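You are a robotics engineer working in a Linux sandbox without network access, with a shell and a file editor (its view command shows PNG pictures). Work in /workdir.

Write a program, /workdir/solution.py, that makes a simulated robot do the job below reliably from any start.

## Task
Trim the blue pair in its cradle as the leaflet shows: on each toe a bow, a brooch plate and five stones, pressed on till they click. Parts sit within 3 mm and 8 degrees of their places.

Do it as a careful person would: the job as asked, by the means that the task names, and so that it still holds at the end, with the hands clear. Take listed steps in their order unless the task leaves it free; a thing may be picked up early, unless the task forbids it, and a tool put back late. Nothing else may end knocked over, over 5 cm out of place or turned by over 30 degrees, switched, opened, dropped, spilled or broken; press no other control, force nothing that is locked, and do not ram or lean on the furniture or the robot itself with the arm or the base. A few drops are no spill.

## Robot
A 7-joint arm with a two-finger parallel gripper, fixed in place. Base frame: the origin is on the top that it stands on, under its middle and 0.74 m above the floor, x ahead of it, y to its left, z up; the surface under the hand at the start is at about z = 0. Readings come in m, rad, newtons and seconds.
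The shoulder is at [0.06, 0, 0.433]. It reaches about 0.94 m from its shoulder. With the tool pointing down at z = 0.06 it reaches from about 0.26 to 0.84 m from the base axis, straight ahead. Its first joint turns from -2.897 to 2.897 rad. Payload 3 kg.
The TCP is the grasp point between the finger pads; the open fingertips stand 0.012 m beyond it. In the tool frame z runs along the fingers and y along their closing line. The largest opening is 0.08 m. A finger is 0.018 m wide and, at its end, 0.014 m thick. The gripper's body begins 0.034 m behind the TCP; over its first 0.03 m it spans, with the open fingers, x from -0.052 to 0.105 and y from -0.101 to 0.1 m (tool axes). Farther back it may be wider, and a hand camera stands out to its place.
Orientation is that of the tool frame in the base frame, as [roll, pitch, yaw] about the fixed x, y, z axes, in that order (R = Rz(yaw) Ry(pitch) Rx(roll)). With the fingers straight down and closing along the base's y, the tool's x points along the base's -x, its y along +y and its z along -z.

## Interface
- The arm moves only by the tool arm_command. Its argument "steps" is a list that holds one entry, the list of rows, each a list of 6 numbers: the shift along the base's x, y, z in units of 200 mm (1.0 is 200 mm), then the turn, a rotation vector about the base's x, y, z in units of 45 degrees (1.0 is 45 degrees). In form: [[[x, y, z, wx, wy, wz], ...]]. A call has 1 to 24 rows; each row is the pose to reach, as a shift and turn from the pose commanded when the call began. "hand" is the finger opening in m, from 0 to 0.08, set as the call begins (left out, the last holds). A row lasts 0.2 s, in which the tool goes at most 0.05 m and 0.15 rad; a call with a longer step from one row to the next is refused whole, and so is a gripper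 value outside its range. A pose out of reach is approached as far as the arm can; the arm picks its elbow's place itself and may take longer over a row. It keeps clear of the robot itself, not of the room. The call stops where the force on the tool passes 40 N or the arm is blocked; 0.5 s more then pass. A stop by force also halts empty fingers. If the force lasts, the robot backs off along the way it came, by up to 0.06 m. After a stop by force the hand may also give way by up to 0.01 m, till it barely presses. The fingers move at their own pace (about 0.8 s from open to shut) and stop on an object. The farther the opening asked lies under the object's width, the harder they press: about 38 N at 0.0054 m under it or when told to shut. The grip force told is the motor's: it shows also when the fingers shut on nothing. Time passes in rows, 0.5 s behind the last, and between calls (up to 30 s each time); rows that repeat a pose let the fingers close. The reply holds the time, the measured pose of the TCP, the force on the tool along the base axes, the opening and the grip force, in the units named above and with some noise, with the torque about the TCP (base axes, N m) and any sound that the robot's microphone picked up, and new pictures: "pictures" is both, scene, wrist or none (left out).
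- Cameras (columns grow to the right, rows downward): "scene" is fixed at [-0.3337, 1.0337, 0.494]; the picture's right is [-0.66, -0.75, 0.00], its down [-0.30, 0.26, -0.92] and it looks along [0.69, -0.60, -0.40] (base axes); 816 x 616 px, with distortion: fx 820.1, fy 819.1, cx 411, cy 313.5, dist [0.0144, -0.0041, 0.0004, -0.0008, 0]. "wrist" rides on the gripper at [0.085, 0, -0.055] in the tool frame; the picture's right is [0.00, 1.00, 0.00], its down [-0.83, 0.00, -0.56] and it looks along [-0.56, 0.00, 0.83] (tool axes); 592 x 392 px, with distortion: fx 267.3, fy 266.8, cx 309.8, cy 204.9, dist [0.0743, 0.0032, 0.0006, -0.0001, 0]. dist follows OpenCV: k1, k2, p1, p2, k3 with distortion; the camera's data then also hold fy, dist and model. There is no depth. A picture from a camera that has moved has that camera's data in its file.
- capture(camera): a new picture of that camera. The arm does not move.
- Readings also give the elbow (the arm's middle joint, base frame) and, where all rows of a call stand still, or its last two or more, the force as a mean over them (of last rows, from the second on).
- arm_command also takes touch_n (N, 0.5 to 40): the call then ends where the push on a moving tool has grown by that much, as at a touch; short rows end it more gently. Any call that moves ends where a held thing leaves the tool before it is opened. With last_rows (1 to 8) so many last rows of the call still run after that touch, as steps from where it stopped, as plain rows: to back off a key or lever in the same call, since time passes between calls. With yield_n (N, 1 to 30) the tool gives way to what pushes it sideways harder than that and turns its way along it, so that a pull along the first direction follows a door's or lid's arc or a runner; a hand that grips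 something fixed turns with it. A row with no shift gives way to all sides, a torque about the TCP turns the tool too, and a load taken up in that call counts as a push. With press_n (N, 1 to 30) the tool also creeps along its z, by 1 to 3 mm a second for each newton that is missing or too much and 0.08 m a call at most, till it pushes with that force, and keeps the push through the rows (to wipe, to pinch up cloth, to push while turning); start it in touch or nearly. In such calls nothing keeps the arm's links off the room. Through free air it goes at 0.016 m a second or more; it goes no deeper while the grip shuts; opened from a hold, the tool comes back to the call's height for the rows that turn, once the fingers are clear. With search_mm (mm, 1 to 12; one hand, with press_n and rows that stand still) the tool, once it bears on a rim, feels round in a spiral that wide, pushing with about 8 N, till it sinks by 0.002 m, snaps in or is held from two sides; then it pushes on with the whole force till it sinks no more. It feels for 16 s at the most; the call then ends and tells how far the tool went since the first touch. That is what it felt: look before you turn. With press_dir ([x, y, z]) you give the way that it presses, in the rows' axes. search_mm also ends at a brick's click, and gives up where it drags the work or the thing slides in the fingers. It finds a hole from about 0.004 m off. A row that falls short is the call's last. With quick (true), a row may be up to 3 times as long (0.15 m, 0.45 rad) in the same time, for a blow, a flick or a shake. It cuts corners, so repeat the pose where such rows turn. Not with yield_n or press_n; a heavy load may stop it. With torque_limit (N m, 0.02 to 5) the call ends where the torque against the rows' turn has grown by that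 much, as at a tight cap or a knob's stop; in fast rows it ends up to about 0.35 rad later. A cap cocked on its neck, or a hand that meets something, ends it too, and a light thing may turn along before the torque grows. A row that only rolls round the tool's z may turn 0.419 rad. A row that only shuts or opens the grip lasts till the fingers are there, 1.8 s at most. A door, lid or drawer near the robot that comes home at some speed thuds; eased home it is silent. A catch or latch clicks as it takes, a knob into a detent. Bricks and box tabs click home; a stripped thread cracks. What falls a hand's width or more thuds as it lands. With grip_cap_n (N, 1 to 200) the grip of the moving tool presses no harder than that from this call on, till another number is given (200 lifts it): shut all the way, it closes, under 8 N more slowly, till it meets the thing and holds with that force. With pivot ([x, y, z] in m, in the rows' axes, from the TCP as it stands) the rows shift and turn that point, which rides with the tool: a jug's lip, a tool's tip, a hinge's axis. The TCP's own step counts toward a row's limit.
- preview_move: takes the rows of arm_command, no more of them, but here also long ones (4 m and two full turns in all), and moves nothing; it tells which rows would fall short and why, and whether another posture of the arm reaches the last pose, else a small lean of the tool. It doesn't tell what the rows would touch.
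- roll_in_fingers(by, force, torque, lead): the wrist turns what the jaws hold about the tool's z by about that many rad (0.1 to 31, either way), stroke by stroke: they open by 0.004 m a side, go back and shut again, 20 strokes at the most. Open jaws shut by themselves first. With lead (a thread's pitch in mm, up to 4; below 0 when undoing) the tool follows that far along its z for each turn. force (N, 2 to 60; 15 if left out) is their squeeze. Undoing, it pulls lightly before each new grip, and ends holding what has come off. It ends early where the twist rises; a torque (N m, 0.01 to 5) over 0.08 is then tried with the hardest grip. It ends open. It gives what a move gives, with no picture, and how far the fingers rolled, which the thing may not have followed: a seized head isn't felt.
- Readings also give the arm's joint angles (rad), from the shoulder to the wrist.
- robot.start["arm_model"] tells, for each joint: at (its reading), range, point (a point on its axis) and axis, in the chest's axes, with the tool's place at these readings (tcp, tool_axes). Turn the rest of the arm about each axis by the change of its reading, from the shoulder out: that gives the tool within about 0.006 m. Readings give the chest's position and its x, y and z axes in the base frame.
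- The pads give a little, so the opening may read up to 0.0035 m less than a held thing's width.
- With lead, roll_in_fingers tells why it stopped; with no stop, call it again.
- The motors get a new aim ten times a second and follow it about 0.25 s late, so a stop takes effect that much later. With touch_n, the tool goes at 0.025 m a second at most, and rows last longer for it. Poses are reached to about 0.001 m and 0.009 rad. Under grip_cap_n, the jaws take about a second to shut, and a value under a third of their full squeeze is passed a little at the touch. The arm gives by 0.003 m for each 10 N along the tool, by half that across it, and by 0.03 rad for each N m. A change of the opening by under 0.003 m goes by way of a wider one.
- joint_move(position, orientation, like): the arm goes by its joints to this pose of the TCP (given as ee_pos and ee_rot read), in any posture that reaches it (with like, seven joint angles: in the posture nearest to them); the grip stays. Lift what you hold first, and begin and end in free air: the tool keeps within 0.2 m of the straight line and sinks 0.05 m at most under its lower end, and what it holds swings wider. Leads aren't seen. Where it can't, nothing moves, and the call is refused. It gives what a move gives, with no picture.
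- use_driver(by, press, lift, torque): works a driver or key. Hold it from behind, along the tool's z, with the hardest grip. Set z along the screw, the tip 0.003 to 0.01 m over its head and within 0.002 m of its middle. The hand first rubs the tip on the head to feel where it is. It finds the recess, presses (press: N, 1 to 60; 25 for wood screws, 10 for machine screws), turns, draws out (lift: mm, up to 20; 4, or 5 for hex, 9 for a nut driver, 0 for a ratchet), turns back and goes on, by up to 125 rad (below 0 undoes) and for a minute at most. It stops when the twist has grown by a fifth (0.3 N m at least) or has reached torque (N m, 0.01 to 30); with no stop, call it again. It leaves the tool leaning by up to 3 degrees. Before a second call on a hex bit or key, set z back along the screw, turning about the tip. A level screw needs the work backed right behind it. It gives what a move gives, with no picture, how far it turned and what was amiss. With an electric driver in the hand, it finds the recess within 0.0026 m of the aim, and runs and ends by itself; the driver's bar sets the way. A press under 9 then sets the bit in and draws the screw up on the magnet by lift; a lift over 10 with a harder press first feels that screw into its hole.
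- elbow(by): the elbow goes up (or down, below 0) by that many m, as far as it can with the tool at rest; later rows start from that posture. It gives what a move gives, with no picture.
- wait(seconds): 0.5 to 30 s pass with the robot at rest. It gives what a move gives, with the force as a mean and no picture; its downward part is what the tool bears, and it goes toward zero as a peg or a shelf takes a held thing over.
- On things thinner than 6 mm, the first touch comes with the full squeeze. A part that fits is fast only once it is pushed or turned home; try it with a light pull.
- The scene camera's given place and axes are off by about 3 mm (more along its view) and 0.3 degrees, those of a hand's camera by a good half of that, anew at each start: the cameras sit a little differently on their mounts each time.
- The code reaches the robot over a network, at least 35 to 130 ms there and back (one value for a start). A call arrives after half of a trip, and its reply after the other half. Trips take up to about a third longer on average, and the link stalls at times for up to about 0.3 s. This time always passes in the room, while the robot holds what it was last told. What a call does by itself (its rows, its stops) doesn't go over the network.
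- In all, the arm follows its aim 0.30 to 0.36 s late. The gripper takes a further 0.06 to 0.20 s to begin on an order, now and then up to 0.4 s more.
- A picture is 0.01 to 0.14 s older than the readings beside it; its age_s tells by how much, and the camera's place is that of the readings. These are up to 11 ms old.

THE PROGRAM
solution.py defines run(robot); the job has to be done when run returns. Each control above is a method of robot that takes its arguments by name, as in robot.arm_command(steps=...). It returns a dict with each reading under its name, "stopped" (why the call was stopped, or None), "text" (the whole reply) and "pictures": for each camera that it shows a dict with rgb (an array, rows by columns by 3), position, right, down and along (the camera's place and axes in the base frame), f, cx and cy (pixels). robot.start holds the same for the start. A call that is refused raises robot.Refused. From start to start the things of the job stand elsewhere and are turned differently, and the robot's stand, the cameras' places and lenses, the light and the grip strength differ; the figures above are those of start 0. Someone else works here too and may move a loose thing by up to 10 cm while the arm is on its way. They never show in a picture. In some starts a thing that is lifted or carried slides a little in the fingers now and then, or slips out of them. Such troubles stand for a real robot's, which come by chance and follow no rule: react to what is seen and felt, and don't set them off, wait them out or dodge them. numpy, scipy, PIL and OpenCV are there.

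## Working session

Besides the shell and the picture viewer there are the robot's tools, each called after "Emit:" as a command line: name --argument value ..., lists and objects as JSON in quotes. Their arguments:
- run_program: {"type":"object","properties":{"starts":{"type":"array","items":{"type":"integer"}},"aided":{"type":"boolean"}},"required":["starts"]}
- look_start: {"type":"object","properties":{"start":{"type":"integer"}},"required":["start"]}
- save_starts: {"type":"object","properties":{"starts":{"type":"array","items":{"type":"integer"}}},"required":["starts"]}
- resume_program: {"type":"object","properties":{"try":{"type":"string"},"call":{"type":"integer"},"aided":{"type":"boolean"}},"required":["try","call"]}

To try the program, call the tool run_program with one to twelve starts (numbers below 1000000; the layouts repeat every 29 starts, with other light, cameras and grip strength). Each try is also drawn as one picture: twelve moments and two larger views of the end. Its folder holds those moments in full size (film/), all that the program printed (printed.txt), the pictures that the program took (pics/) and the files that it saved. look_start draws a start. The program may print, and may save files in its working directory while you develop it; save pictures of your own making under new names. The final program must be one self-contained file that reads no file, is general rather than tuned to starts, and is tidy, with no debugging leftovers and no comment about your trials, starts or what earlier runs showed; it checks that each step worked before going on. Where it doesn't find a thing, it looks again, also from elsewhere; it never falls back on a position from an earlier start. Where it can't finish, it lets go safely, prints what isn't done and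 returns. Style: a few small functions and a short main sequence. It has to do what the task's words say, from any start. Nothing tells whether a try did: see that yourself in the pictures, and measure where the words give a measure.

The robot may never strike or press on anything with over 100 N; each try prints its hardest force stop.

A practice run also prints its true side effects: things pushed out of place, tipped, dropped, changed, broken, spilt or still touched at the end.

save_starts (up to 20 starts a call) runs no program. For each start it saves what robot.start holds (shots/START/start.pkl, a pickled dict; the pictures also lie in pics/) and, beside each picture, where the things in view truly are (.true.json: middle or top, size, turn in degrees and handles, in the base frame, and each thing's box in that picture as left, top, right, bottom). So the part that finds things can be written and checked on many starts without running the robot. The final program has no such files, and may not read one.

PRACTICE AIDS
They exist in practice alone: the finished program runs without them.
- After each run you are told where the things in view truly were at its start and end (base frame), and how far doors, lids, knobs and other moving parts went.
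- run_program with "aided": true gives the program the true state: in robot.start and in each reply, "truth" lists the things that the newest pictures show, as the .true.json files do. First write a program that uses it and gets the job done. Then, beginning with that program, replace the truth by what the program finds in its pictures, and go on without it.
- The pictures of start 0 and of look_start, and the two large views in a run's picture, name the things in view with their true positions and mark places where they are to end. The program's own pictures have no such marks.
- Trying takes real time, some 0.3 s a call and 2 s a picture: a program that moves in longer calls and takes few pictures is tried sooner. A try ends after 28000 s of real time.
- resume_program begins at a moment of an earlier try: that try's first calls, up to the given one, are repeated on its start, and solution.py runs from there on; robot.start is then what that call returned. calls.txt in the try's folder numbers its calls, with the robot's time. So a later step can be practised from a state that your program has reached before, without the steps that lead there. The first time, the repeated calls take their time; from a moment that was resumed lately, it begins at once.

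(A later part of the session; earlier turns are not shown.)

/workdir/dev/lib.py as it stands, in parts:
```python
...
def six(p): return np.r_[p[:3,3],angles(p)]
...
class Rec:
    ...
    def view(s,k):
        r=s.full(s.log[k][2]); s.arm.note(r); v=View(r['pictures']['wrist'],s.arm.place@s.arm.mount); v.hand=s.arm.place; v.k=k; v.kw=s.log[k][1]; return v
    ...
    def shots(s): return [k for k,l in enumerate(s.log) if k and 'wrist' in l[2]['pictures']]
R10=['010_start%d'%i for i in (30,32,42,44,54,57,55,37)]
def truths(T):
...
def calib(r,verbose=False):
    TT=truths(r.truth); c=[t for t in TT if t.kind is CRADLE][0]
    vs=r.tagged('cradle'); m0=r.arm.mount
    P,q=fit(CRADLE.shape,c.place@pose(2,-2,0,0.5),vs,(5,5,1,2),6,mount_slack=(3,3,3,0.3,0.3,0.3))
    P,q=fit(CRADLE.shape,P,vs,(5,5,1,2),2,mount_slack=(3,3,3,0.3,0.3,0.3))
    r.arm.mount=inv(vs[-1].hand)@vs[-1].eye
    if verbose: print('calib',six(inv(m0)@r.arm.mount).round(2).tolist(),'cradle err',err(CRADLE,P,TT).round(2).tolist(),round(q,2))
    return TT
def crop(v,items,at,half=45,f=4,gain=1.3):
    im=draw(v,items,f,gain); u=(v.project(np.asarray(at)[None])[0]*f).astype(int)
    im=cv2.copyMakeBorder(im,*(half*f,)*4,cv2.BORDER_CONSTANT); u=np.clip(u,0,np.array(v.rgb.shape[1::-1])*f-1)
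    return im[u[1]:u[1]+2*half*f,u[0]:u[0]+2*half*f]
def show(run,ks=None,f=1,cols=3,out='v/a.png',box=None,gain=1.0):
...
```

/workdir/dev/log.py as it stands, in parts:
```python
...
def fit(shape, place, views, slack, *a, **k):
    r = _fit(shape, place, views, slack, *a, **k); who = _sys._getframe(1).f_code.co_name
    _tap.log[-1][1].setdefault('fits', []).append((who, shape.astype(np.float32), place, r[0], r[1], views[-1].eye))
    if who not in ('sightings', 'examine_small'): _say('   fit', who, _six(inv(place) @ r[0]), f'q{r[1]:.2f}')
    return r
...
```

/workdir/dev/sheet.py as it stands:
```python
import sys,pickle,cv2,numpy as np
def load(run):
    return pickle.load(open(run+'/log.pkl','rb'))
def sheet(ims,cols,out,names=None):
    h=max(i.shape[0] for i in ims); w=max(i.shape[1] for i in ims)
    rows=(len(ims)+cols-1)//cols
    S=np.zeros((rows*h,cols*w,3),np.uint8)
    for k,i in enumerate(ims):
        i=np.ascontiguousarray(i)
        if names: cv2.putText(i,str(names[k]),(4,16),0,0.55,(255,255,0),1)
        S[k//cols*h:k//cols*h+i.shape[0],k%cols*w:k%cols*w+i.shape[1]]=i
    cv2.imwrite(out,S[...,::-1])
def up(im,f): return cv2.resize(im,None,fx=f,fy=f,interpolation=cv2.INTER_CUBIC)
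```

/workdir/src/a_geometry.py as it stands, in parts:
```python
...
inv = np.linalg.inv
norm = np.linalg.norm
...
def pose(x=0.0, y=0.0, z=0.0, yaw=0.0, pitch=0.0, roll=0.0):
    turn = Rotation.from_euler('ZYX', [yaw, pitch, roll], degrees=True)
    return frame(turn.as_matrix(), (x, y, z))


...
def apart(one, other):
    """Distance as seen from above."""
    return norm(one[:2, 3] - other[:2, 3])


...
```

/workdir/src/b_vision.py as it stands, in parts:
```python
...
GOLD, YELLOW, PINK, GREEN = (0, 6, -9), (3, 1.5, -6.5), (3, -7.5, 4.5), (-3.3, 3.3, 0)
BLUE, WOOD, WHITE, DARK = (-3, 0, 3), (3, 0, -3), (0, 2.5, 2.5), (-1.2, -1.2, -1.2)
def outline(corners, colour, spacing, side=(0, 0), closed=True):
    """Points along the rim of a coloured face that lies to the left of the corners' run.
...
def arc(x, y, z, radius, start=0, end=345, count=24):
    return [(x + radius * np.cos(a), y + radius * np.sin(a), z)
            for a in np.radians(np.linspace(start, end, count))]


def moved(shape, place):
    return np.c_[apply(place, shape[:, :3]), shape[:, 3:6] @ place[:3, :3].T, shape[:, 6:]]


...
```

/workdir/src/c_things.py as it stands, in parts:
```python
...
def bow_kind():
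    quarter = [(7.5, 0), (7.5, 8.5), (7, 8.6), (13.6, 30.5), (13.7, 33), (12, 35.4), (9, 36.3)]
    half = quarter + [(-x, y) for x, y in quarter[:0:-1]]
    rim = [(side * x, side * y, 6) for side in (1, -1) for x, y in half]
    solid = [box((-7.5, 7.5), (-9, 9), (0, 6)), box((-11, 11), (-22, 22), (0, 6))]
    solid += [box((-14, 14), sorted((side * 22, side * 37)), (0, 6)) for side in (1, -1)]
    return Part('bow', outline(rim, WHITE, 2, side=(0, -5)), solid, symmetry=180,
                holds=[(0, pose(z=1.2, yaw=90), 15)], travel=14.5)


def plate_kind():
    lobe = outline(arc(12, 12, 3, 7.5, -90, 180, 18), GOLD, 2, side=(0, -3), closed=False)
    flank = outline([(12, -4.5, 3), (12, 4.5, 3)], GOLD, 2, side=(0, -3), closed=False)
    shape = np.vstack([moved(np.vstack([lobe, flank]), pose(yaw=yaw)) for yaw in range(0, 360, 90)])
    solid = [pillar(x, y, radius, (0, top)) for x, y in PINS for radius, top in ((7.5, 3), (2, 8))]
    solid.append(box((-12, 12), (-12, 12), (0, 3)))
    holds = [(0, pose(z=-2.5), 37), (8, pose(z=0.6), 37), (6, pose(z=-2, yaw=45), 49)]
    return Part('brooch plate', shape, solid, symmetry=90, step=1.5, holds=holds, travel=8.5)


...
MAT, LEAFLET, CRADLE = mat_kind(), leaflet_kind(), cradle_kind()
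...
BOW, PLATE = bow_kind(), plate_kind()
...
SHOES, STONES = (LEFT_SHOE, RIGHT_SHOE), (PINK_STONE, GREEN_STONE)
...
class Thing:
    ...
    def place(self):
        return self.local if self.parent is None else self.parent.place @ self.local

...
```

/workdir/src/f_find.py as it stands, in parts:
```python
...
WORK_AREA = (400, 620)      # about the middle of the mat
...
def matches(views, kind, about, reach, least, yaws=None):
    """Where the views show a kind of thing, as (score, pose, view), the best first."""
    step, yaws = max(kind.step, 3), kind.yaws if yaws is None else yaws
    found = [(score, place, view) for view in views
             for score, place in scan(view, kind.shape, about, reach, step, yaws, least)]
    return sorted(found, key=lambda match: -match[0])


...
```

```bash
cd /workdir && cat > dev/u1.py <<'E'
exec(open('/workdir/dev/lib.py').read())
for s in (29,30,33,36):
    r=Rec(f'015_start{s}'); print('==',s)
    for t in r.truth:
        if 'shoe' in t['name'] or 'cradle' in t['name']: print({k:t[k] for k in t if k not in('box',)})
    break
r=Rec('015_start36')
for k in range(43,52): print(k,r.log[k][0],r.log[k][2].get('joint angles'),r.log[k][2].get('ee_pos'),r.log[k][2].get('ee_rot'),r.log[k][2].get('stopped'),r.log[k][2]['text'][:150] if r.log[k][0]=='preview_move' else '')
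for s in (29,30,33,36):
    r=Rec(f'015_start{s}'); print('==',s)
    for k in [0]+r.shots():
        T=r.log[k][2].get('truth') or []
        o=[(t['name'][:14],np.round(1000*np.array(t['centre']),1).tolist(),t['yaw'],t['foot_top_z'],t.get('tilt')) for t in T if 'shoe' in t['name']]
        if k in (0,): print(k,o)
E
python3 dev/u1.py
```

```text
== 29
{'name': 'shoe cradle', 'centre': [0.375, 0.32, 0.027], 'size': [0.23, 0.26, 0.036], 'yaw': -90.0, 'tilt': 0, 'foot_top_z': [0.009, 0.045]}
{'name': 'blue left shoe', 'centre': [0.413, -0.08, 0.063], 'size': [0.076, 0.247, 0.108], 'yaw': -99.0, 'tilt': 0, 'foot_top_z': [0.009, 0.117]}
{'name': 'blue right shoe', 'centre': [0.466, 0.128, 0.061], 'size': [0.076, 0.247, 0.108], 'yaw': 78.0, 'tilt': 4, 'foot_top_z': [-0.001, 0.122]}
43 arm_command [-0.188, 0.649, 0.353, 2.501, -1.37, 0.194, 1.438] [0.4013, 0.161, 0.0589] [3.121, -0.017, -3.112] None 
44 arm_command [-0.185, 0.649, 0.347, 2.501, -1.375, 0.187, 1.449] [0.401, 0.1605, 0.0587] [3.119, -0.017, -3.119] stopped in row 2: the force on the tool changed by as much as was asked; the commanded pose now lies on the row's line, as far along as the tool got 
45 arm_command [-0.195, 0.649, 0.353, 2.505, -1.363, 0.183, 1.436] [0.4011, 0.1595, 0.0595] [3.112, -0.023, -3.126] None 
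46 arm_command [-0.195, 0.649, 0.353, 2.505, -1.363, 0.183, 1.438] [0.4011, 0.1595, 0.0595] [3.112, -0.023, -3.126] None 
47 arm_command [-0.194, 0.649, 0.349, 2.505, -1.368, 0.18, 1.442] [0.401, 0.1592, 0.0594] [3.11, -0.021, -3.126] None 
48 arm_command [-0.265, 0.569, 0.433, 2.569, -1.225, 0.213, 1.314] [0.4005, 0.1584, 0.0837] [3.117, -0.028, -3.125] None 
49 arm_command [-1.401, 0.511, 1.847, 2.487, -0.648, 0.915, -0.307] [0.4669, 0.1894, 0.3303] [-3.134, -0.003, -1.922] None 
50 arm_command [-1.4, 0.51, 1.843, 2.487, -0.648, 0.913, -0.307] [0.4673, 0.1894, 0.3295] [-3.134, -0.003, -1.923] None 
51 arm_command [-1.445, 0.55, 1.918, 2.461, -0.641, 0.99, -0.305] [0.4675, 0.1896, 0.3541] [-3.134, -0.003, -1.923] None 
== 29
0 [('shoe cradle', [375.0, 320.0, 27.0], -90.0, [0.009, 0.045], 0), ('blue left shoe', [413.0, -80.0, 63.0], -99.0, [0.009, 0.117], 0), ('blue right sho', [466.0, 128.0, 61.0], 78.0, [-0.001, 0.122], 4)]
== 30
0 [('shoe cradle', [341.0, 278.0, 27.0], 87.0, [0.009, 0.045], 0), ('blue left shoe', [362.0, -172.0, 63.0], -76.0, [0.009, 0.117], 0), ('blue right sho', [524.0, 30.0, 60.0], -97.0, [-0.001, 0.12], 4)]
== 33
0 [('shoe cradle', [202.0, -372.0, 27.0], -82.0, [0.009, 0.045], 0), ('blue left shoe', [-115.0, -368.0, 63.0], 0.0, [0.009, 0.117], 0), ('blue right sho', [0.0, -368.0, 63.0], 0.0, [0.009, 0.117], 0)]
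== 36
0 [('shoe cradle', [375.0, 220.0, 27.0], -90.0, [0.009, 0.045], 0), ('blue left shoe', [368.0, -115.0, 63.0], 90.0, [0.009, 0.117], 0), ('blue right sho', [368.0, 0.0, 63.0], 90.0, [0.009, 0.117], 0)]
```

```bash
cd /workdir && cat > dev/u2.py <<'E'
exec(open('/workdir/dev/lib.py').read())
show('015_start30',[28,42,107,119,132,157],1,3)
E
python3 dev/u2.py
```

```text
(no output)
```

View /workdir/v/a.png

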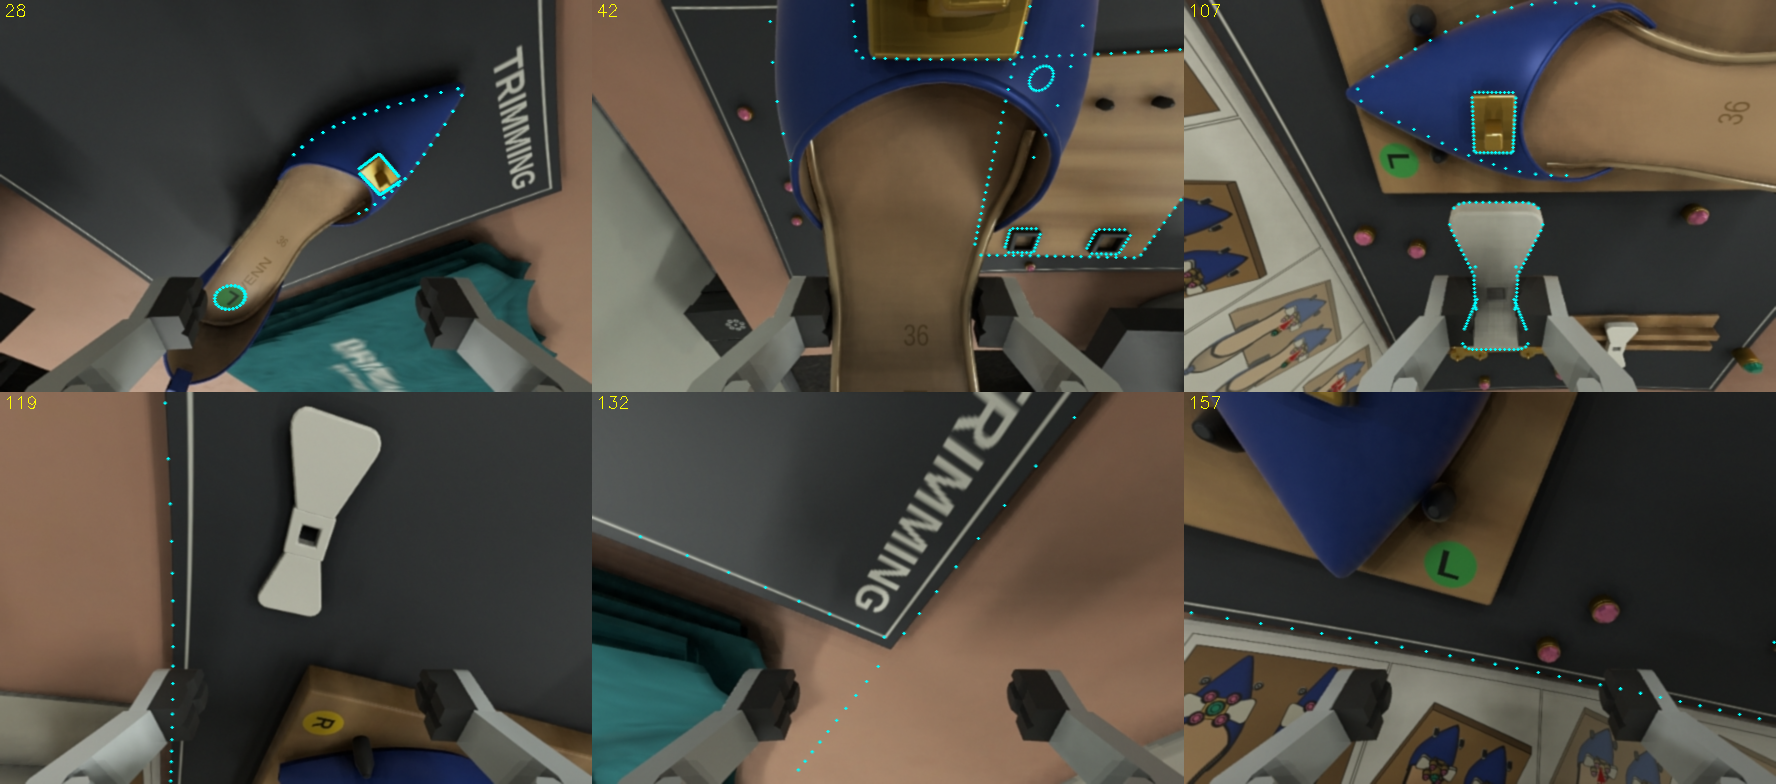

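```bash
cd /workdir && cat > dev/u2.py <<'E'
exec(open('/workdir/dev/lib.py').read())
ims=[]
for run,k in (('015_start30',119),('015_start30',99),('015_start30',107),('015_start29',218),('015_start29',185),('015_start29',196)):
    r=Rec(run); v=r.view(k); fits=r.log[k][1]['fits']; v.eye=fits[-1][5]
    f=[x for x in fits if len(x[1])==len(BOW.shape)]
    print(k,[(x[0],round(x[4],2),six(x[3]).round(1).tolist()) for x in f])
    if f: x=max(f,key=lambda x:x[4]); ims.append(crop(v,[(x[1].astype(float),x[3])],x[3][:3,3]+(0,0,3),half=115,f=3,gain=1.1))
sheet(ims,3,'v/a.png',range(6))
E
python3 dev/u2.py
```

```text
119 [('sightings', np.float64(0.44), [483.5, 83.1, 9.0, 0.2, 0.0, 0.0])]
99 [('sightings', np.float64(0.53), [225.4, 582.4, 12.0, -178.5, 0.0, 0.0]), ('sightings', np.float64(0.21), [203.5, 545.1, 12.0, 96.2, 0.0, 0.0]), ('sightings', np.float64(0.61), [229.8, 580.8, 21.0, -0.5, 0.0, 0.0])]
107 [('check_load', np.float64(0.71), [405.8, 379.8, 119.0, 85.7, -0.2, -0.0])]
218 [('sightings', np.float64(0.62), [203.6, 465.8, 9.0, -179.9, 0.0, 0.0])]
185 [('check_load', np.float64(0.76), [314.9, 315.4, 118.5, 90.8, 0.6, 0.1])]
196 [('verify', np.float64(0.82), [314.8, 264.6, 73.2, 2.2, 0.2, -0.5])]
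```

View /workdir/v/a.png

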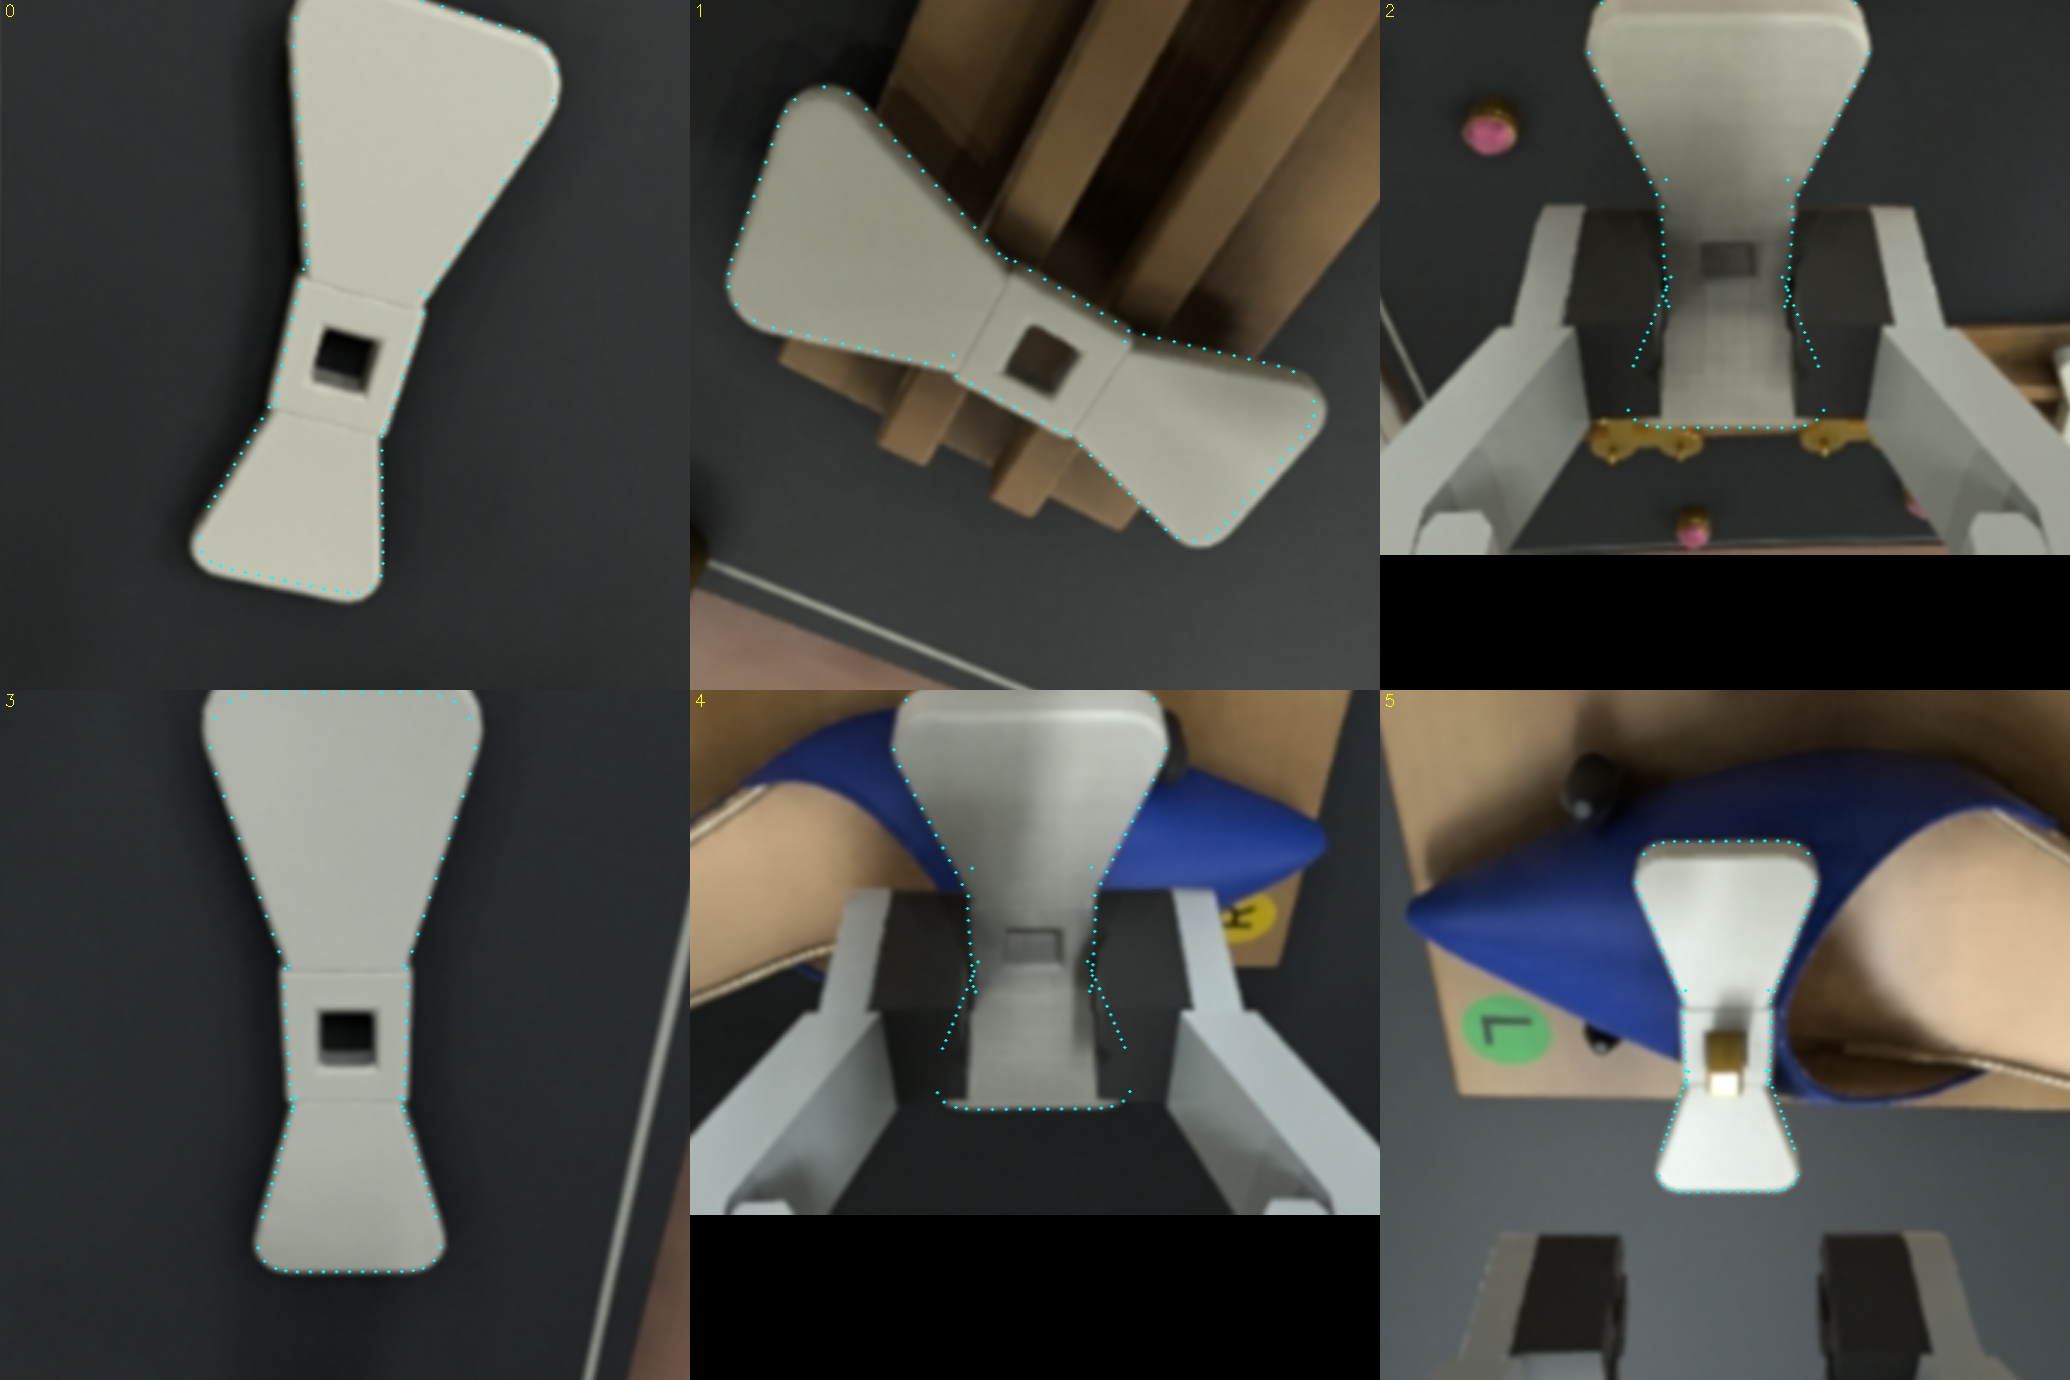

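```bash
cd /workdir && cat > dev/u3.py <<'E'
exec(open('/workdir/dev/lib.py').read())
from scipy.optimize import least_squares
def bow_shape(p):
    k,l,n,w,wy,e,c1,c2,low=p
    quarter=[(k,0),(k,l),(n,l+0.1),(w,wy),(w+0.1,wy+2.5),(w-c1,e-c2),(w-4.6,e)]
    half = quarter + [(-x, y) for x, y in quarter[:0:-1]]
    rim = [(side * x, side * y, 6) for side in (1, -1) for x, y in half]
    return outline(rim, WHITE, 2, side=(0, -low))
data=[]
for run in ('015_start29','015_start30'):
    r=Rec(run)
    for k in r.shots():
        fits=r.log[k][1].get('fits',[]); f=[x for x in fits if len(x[1])==len(BOW.shape) and x[0] in('sightings','verify') and x[4]>0.4]
        if f:
            v=r.view(k); v.eye=fits[-1][5]; x=max(f,key=lambda x:x[4]); data.append((run,k,v,x[3]))
for run in R10:
    r=Rec(run); TT=calib(r)
    for k,l in enumerate(r.log):
        if 'bow' in str(l[1].get('tag')):
            v=r.view(k)
            for t in TT:
                if t.kind is BOW and norm(t.place[:3,3]-v.eye[:3,3])<150: data.append((run,k,v,t.place))
print(len(data)); pickle.dump(data,open('/tmp/bows.pkl','wb'))
def cost(p,verbose=False):
    S=bow_shape(p); tot=[]
    for run,k,v,P in data:
        Q,q=fit(S,P,[v],(2,2,0,8),2.5); tot.append(q)
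        if verbose:
            Z,qz=fit(S,P,[v],(2,2,3,8),2.5); print(run,k,round(q,2),'dz',round(Z[2,3]-P[2,3],1),round(qz,2))
    return np.mean(tot)
p=np.array([7.5,8.5,7,13.6,30.5,36.3,1.6,0.9,5]); best=cost(p); print(best)
for it in range(3):
    for i in range(len(p)):
        for d in (0.4,-0.4,0.2,-0.2)[(0 if it<2 else 2):]:
            q=p.copy(); q[i]+=d*(2 if i in(4,8) else 1); c=cost(q)
            if c>best: p,best=q,c
    print(p,best)
cost(p,True)
E
timeout 550 python3 dev/u3.py
```

```text
37
0.6181817525346898
[ 7.9  8.1  7.2 13.8 30.5 36.9  1.   0.7  5. ] 0.8529549059178179
[ 8.1  8.5  7.2 13.8 30.5 36.9  1.   0.9  4.6] 0.8659563339325284
[ 7.9  8.5  7.2 14.  30.9 36.9  1.   0.9  4.6] 0.8717934128022538
015_start29 176 1.0 dz 0.6 0.99
015_start29 196 0.82 dz -1.4 0.85
015_start29 198 1.0 dz 0.4 1.0
015_start29 218 0.96 dz 0.7 0.95
015_start29 244 0.97 dz 0.6 0.97
015_start29 280 0.99 dz 0.6 0.97
015_start29 296 0.95 dz -0.3 0.95
015_start30 99 0.99 dz 0.5 0.99
015_start30 119 0.86 dz 0.6 0.84
015_start30 169 0.98 dz 0.5 0.97
010_start30 32 0.0 dz 0.0 0.0
010_start30 32 1.0 dz 0.1 1.0
010_start30 33 0.95 dz 0.1 0.93
010_start30 33 1.0 dz 0.3 1.0
010_start32 35 0.0 dz 0.0 0.0
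010_start32 35 0.97 dz 0.7 1.0
010_start32 36 0.94 dz 0.9 0.93
010_start32 36 0.99 dz 0.7 0.99
010_start44 31 0.0 dz 0.0 0.0
010_start44 31 0.99 dz 0.6 0.99
010_start44 32 0.98 dz 0.3 0.98
010_start44 32 1.0 dz 0.5 1.0
010_start54 38 1.0 dz 0.9 1.0
010_start54 38 0.97 dz 0.4 0.97
010_start54 39 0.93 dz 0.9 0.98
010_start54 39 0.99 dz 0.5 0.99
010_start57 31 1.0 dz 0.3 1.0
010_start57 31 0.99 dz 0.3 0.97
010_start57 32 1.0 dz 0.6 1.0
010_start55 32 0.97 dz 0.6 1.0
010_start55 32 0.96 dz -0.1 0.96
010_start55 33 0.98 dz 0.5 0.96
010_start55 33 0.92 dz 0.4 0.92
010_start37 35 0.21 dz 0.4 0.21
010_start37 35 0.99 dz 0.0 0.99
010_start37 36 1.0 dz 0.2 0.98
010_start37 36 0.99 dz 0.3 0.99
```

```bash
cd /workdir && python3 - <<'E'
import re
s=open('src/c_things.py').read()
s=s.replace("quarter = [(7.5, 0), (7.5, 8.5), (7, 8.6), (13.6, 30.5), (13.7, 33), (12, 35.4), (9, 36.3)]","quarter = [(7.9, 0), (7.9, 8.5), (7.3, 8.6), (14.1, 30.9), (14.2, 33.4), (13, 36), (9.4, 37)]").replace("outline(rim, WHITE, 2, side=(0, -5))","outline(rim, WHITE, 2, side=(0, -4.6))")
open('src/c_things.py','w').write(s)
E
cat > dev/u4.py <<'E'
exec(open('/workdir/dev/lib.py').read())
def plate_shape(p):
    c,r,fl,low,z=p
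    lobe = outline(arc(c, c, z, r, -90, 180, 18), GOLD, 2, side=(0, -low), closed=False)
    flank = outline([(fl, -4.5, z), (fl, 4.5, z)], GOLD, 2, side=(0, -low), closed=False)
    return np.vstack([moved(np.vstack([lobe, flank]), pose(yaw=yaw)) for yaw in range(0, 360, 90)])
data=[]; tags=set()
for run in R10:
    r=Rec(run); TT=calib(r)
    for k,l in enumerate(r.log):
        tags.add(l[1].get('tag'))
        if 'plate' in str(l[1].get('tag')):
            v=r.view(k)
            for t in TT:
                if t.kind is PLATE and fit(PLATE.shape,t.place,[v],(2,2,0,8),2.5)[1]>0.5: data.append((run,k,v,t.place))
print(len(data),tags)
def cost(p,verbose=False):
    S=plate_shape(p); tot=[]; dz=[]
    for run,k,v,P in data:
        Q,q=fit(S,P,[v],(2,2,0,8),2.5); tot.append(q)
        if verbose:
            Z,qz=fit(S,P,[v],(2,2,3,8),2.5); dz.append(round(Z[2,3]-P[2,3],1))
    if verbose: print(np.round(tot,2).tolist(),dz)
    return np.mean(tot)
p=np.array([12,7.5,12,3,3.]); best=cost(p,True); print(best)
for it in range(2):
    for i in range(len(p)-1):
        for d in (0.3,-0.3,0.15,-0.15)[(0 if it<1 else 2):]:
            q=p.copy(); q[i]+=d*(2 if i in(3,) else 1); c=cost(q)
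            if c>best: p,best=q,c
    print(p.tolist(),best)
cost(p,True)
E
timeout 550 python3 dev/u4.py
```

```text
23 {None, 'pink stone', 'centre stone', 'station', 'left shoe', 'bow', 'over', 'cradle', 'brooch plate', 'right shoe'}
[0.93, 0.77, 0.93, 0.77, 0.74, 0.94, 0.77, 0.9, 0.93, 0.81, 0.94, 0.85, 0.68, 0.87, 0.89, 0.87, 0.54, 0.88, 0.64, 0.89, 0.88, 0.68, 0.89] [np.float64(1.8), np.float64(1.8), np.float64(0.2), np.float64(0.8), np.float64(1.2), np.float64(0.8), np.float64(1.9), np.float64(1.9), np.float64(0.8), np.float64(1.9), np.float64(1.2), np.float64(0.8), np.float64(2.5), np.float64(0.9), np.float64(0.1), np.float64(0.8), np.float64(2.7), np.float64(0.5), np.float64(1.3), np.float64(0.9), np.float64(0.2), np.float64(2.0), np.float64(0.3)]
0.8258742192947538
[12.15, 7.5, 11.7, 3.3000000000000003, 3.0] 0.8697383560287232
[12.15, 7.5, 11.7, 3.3000000000000003, 3.0] 0.8697383560287232
[0.88, 0.89, 0.9, 0.83, 0.86, 0.94, 0.94, 0.96, 0.94, 0.95, 0.9, 0.96, 0.69, 0.89, 0.88, 0.89, 0.74, 0.9, 0.6, 0.88, 0.86, 0.8, 0.9] [np.float64(0.7), np.float64(-0.6), np.float64(-0.4), np.float64(0.2), np.float64(0.5), np.float64(0.2), np.float64(1.3), np.float64(1.1), np.float64(0.1), np.float64(0.3), np.float64(-0.1), np.float64(-0.3), np.float64(0.9), np.float64(0.0), np.float64(-0.8), np.float64(-0.4), np.float64(1.7), np.float64(-0.5), np.float64(0.8), np.float64(0.2), np.float64(-0.2), np.float64(-0.2), np.float64(-0.3)]
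```

```bash
cd /workdir && python3 - <<'E'
s=open('src/c_things.py').read()
s=s.replace("""    lobe = outline(arc(12, 12, 3, 7.5, -90, 180, 18), GOLD, 2, side=(0, -3), closed=False)
    flank = outline([(12, -4.5, 3), (12, 4.5, 3)], GOLD, 2, side=(0, -3), closed=False)""","""    lobe = outline(arc(12.1, 12.1, 3, 7.6, -90, 180, 18), GOLD, 2, side=(0, -3.3), closed=False)
    flank = outline([(11.8, -4.5, 3), (11.8, 4.5, 3)], GOLD, 2, side=(0, -3.3), closed=False)""")
open('src/c_things.py','w').write(s)
E
cat > dev/u1.py <<'E'
exec(open('/workdir/dev/lib.py').read())
for s in (29,30,33):
    r=Rec(f'015_start{s}'); print('==',s); last=None
    for k in r.shots():
        T=r.log[k][2].get('truth') or []
        TT=truths(T); c=[t for t in TT if t.kind is CRADLE]
        if not c: continue
        o=[('cradle',six(c[0].place).round(1).tolist())]+[(t.kind.name,six(inv(c[0].place)@t.place).round(1).tolist()[:4]) for t in TT if t.kind in SHOES and apart(t.place,c[0].place)<100 and t.place[2,3]<35]
        if o!=last and len(o)>1: print(k,o)
        if len(o)>1: last=o
    for k in r.shots():
        for x in r.log[k][1].get('fits',[]):
            if x[0] in('check_host','measure_shoe') and k<140: print('   ',k,x[0],six(x[3]).round(1).tolist())
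E
python3 dev/u1.py
```

```text
== 29
146 [('cradle', [375.0, 321.0, 9.0, 0.0, 0.0, 0.0]), ('left shoe', [-60.0, -55.0, 18.0, 0.0])]
172 [('cradle', [374.0, 320.0, 9.0, 0.0, 0.0, 0.0]), ('left shoe', [-59.0, -55.0, 18.0, 1.0]), ('right shoe', [-59.0, 55.0, 18.0, 1.0])]
196 [('cradle', [374.0, 320.0, 9.0, 0.0, 0.0, 0.0]), ('left shoe', [-59.0, -56.0, 18.0, 1.0]), ('right shoe', [-59.0, 55.0, 18.0, 1.0])]
261 [('cradle', [374.0, 320.0, 9.0, 0.0, 0.0, 0.0]), ('left shoe', [-59.0, -56.0, 18.0, 1.0]), ('right shoe', [-59.0, 57.0, 18.0, 0.0])]
296 [('cradle', [374.0, 320.0, 9.0, 0.0, 0.0, 0.0]), ('left shoe', [-59.0, -56.0, 18.0, 1.0]), ('right shoe', [-59.0, 56.0, 18.0, 1.0])]
340 [('cradle', [375.0, 320.0, 9.0, 0.0, 0.0, 0.0]), ('left shoe', [-60.0, -56.0, 18.0, 1.0]), ('right shoe', [-60.0, 56.0, 18.0, 1.0])]
    28 measure_shoe [470.1, -88.7, 10.5, 171.0, 0.4, -0.4]
    28 measure_shoe [470.1, -88.6, 10.3, 171.0, 0.4, -0.5]
    39 check_host [375.2, 319.5, 9.0, 0.3, 0.0, 0.0]
    48 check_host [375.2, 321.0, 9.0, 0.5, 0.0, 0.0]
    74 measure_shoe [310.0, -95.4, 9.4, -0.5, -0.0, -0.9]
    74 measure_shoe [310.0, -95.5, 9.3, -0.5, -0.0, -1.1]
    82 check_host [375.1, 320.6, 9.0, 0.3, 0.0, 0.0]
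    95 check_host [375.7, 320.9, 9.0, 0.3, 0.0, 0.0]
    122 measure_shoe [313.8, 64.6, 11.2, -30.7, 0.7, -0.3]
    122 measure_shoe [313.8, 64.5, 11.1, -30.7, 0.7, -0.4]
    133 check_host [375.2, 320.8, 9.0, 0.3, 0.0, 0.0]
== 30
64 [('cradle', [341.0, 278.0, 9.0, 177.0, 0.0, 0.0]), ('left shoe', [-58.0, -56.2, 18.0, -1.0])]
95 [('cradle', [341.0, 278.0, 9.0, 177.0, 0.0, 0.0]), ('left shoe', [-58.0, -56.2, 18.0, -1.0]), ('right shoe', [-58.9, 55.9, 18.0, 0.0])]
    28 measure_shoe [416.9, -158.0, 13.1, -166.2, 1.6, 0.5]
    28 measure_shoe [416.9, -157.9, 13.1, -166.2, 1.6, 0.4]
    42 check_host [339.8, 277.6, 9.0, 176.5, 0.0, 0.0]
    52 check_host [340.3, 278.1, 9.0, 176.7, 0.0, 0.0]
    66 measure_shoe [403.0, 331.9, 27.5, 176.2, -0.0, -0.1]
    66 measure_shoe [403.1, 332.0, 27.3, 176.2, -0.1, -0.2]
    70 measure_shoe [578.0, 20.6, 4.1, 173.0, -2.0, 2.8]
    70 measure_shoe [577.9, 20.5, 3.8, 173.0, -2.2, 3.1]
    82 check_host [340.4, 278.4, 9.0, 176.3, 0.0, 0.0]
    97 measure_shoe [398.1, 218.8, 28.0, 176.6, 0.1, 0.3]
    97 measure_shoe [398.0, 218.7, 27.8, 176.6, 0.1, 0.6]
    107 check_host [403.0, 332.1, 27.3, 175.5, -0.1, -0.2]
== 33
59 [('cradle', [202.0, -372.0, 9.0, 7.0, 0.0, 0.0]), ('left shoe', [-59.7, -55.9, 18.0, 1.0])]
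    26 measure_shoe [-114.7, -311.8, 9.7, -90.2, 0.1, -0.2]
    26 measure_shoe [-114.9, -311.9, 9.5, -90.2, 0.1, -0.4]
    35 check_host [202.7, -372.1, 9.0, 7.3, 0.0, 0.0]
    48 check_host [202.8, -372.9, 9.0, 7.4, 0.0, 0.0]
    61 measure_shoe [149.3, -434.7, 27.5, 7.6, 0.0, 0.2]
    61 measure_shoe [149.3, -434.7, 27.5, 7.6, 0.1, 0.2]
    78 measure_shoe [615.1, -262.2, 13.9, -180.0, -1.7, 0.6]
    78 measure_shoe [615.3, -262.2, 14.8, -179.7, -1.8, 0.5]
    106 measure_shoe [278.5, -536.8, 11.0, 73.9, 2.5, -0.4]
    106 measure_shoe [278.7, -536.8, 10.3, 74.0, 2.8, -1.1]
    120 measure_shoe [293.3, -545.6, 11.2, -86.6, -1.2, 2.3]
    120 measure_shoe [294.2, -545.7, 11.7, -87.6, -1.5, 3.3]
    127 measure_shoe [615.0, -273.0, 12.9, 178.5, -0.9, -1.6]
    127 measure_shoe [615.2, -273.0, 13.6, 178.5, -1.0, -1.8]
    133 measure_shoe [614.7, -264.4, 14.6, 179.5, -1.9, 0.1]
    133 measure_shoe [614.8, -264.6, 15.2, 179.7, -2.1, -0.3]
    138 measure_shoe [292.5, -545.4, 10.1, -87.4, -0.2, 1.9]
    138 measure_shoe [293.0, -545.4, 10.5, -87.7, -0.5, 2.7]
```

```bash
cd /workdir && python3 - <<'E'
import json,collections,glob
for i in (0,1,2,7,13):
    T={}
    for f in glob.glob(f'shots/{i}/pics/*.true.json'):
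        for t in json.load(open(f))['things']: T[t['name']]=t
    print(i,list(T))
E
grep -h take_stock runs/015_start{29,30,36}/out.txt | grep -v fit | sed -n '2p;9p;16p' | cut -c1-1200; cat runs/015_start29/printed.txt | tail -5
```

```text
0 ['shoe cradle', 'blue left shoe', 'blue right shoe', 'white bow', 'gold brooch plate', 'pink stone', 'green centre stone']
1 ['shoe cradle', 'blue left shoe', 'blue right shoe', 'white bow', 'gold brooch plate', 'pink stone', 'green centre stone']
2 ['shoe cradle', 'blue left shoe', 'blue right shoe', 'white bow', 'gold brooch plate', 'pink stone', 'green centre stone']
7 ['shoe cradle', 'blue left shoe', 'blue right shoe', 'white bow', 'gold brooch plate', 'pink stone', 'green centre stone']
13 ['shoe cradle', 'blue left shoe', 'blue right shoe', 'white bow', 'gold brooch plate', 'pink stone', 'green centre stone']
[22 51] take_stock mat [343, 325, 0] 0 s1.00; leafl [543, 539, 0] 0 s1.00; cradl [375, 320, 9] 0 s1.00; right [407, 139, 9] -10 s0.97; left  [470, -88, 9] 171 s0.77; rack [336, 679, 9] 179 s0.58; bow [228, 682, 21] 175 s0.97; bow [294, 682, 21] 5 s0.96; brooc [369, 682, 21] 5 s0.78; brooc [444, 682, 21] 5 s0.76; centr [459, 568, 9] -0 s1.61; centr [95, 635, 0] -0 s1.56; pink  [228, 756, 9] -0 s1.58; pink  [200, 764, 9] -0 s1.58; pink  [184, 571, 9] -0 s1.51; pink  [241, 515, 9] -0 s1.46; pink  [170, 704, 9] -0 s1.41; pink  [333, 466, 9] -0 s1.39; pink  [435, 616, 9] -0 s1.34; pink  [457, 476, 9] -0 s1.26; pink  [202, 754, 9] -0 s0.48; pink  [174, 694, 9] -0 s0.47; pink  [230, 744, 9] -0 s0.43; pink  [436, -37, 9] -0 s0.41 (15s)
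[129 253] take_stock mat [345, 223, 0] -0 s1.00; leafl [546, 437, 0] -0 s1.00; cradl [340, 278, 9] 176 s1.00; rack [340, 580, 9] 178 s0.66; bow [298, 580, 21] 175 s0.98; bow [505, -207, 9] 175 s0.74; brooc [448, 580, 21] 84 s0.81; brooc [373, 580, 21] 5 s0.78; centr [161, 619, 9] -0 s1.85; centr [457, 359, 27] -0 s0.36; centr [128, 413, 0] -0 s0.41; pink  [290, 662, 9] -0 s1.51; pink  [193, 422, 9] -0 s1.47; pink  [346, 656, 9] -0 s1.44; pink  [439, 676, 9] -0 s1.42; pink  [267, 426, 9] -0 s1.41; pink  [177, 312, 9] -0 s1.29; pink  [472, 445, 9] -0 s1.26; pink  [508, 427, 9] -0 s1.26; pink  [164, 606, 9] -0 s0.50; pink  [290, 652, 9] -0 s0.46; pink  [435, 664, 9] -0 s0.45; pink  [344, 644, 9] -0 s0.41 (15s)
                          ~~~~~~~~~~~~^^^^^^^^^^^^^^^^^^^
  File "solution.py", line 1000, in pick_options
    holds = holds * upright + [(1, pose(x, 0, 1.8), holds[0][2]) for x in (0, 3, -3)]
            ~~~~~~^~~~~~~~~
TypeError: can't multiply sequence by non-int of type 'numpy.bool'
```

```bash
cd /workdir && cat > dev/u2.py <<'E'
exec(open('/workdir/dev/lib.py').read())
r=Rec('015_start30'); ks=[k for k in r.shots() if 123<k<130]; print(ks)
show('015_start30',ks,1.6,2)
vs=[]
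for k in ks:
    v=r.view(k); vs.append(v)
for m in matches(vs,BOW,pose(345,223,18),WORK_AREA,0.4)[:10]: print(round(m[0],2),six(m[1]),m[2].k)
E
python3 dev/u2.py
```

```text
[126, 129]
0.98 [477.   88.   18.  175.4   0.    0. ] 126
0.98 [477.   88.   18.  175.4   0.    0. ] 129
0.98 [294.  580.   18.    4.5   0.    0. ] 126
0.97 [297.  580.   18.    4.5   0.    0. ] 129
0.73 [567.  238.   18.   85.5   0.    0. ] 126
0.72 [567.  238.   18.   85.5   0.    0. ] 129
0.71 [600. 319.  18.  99.   0.   0.] 126
0.71 [624.  238.   18.   94.5   0.    0. ] 126
0.69 [600. 319.  18.  99.   0.   0.] 129
0.69 [ 504.  -206.    18.   175.4    0.     0. ] 126
```

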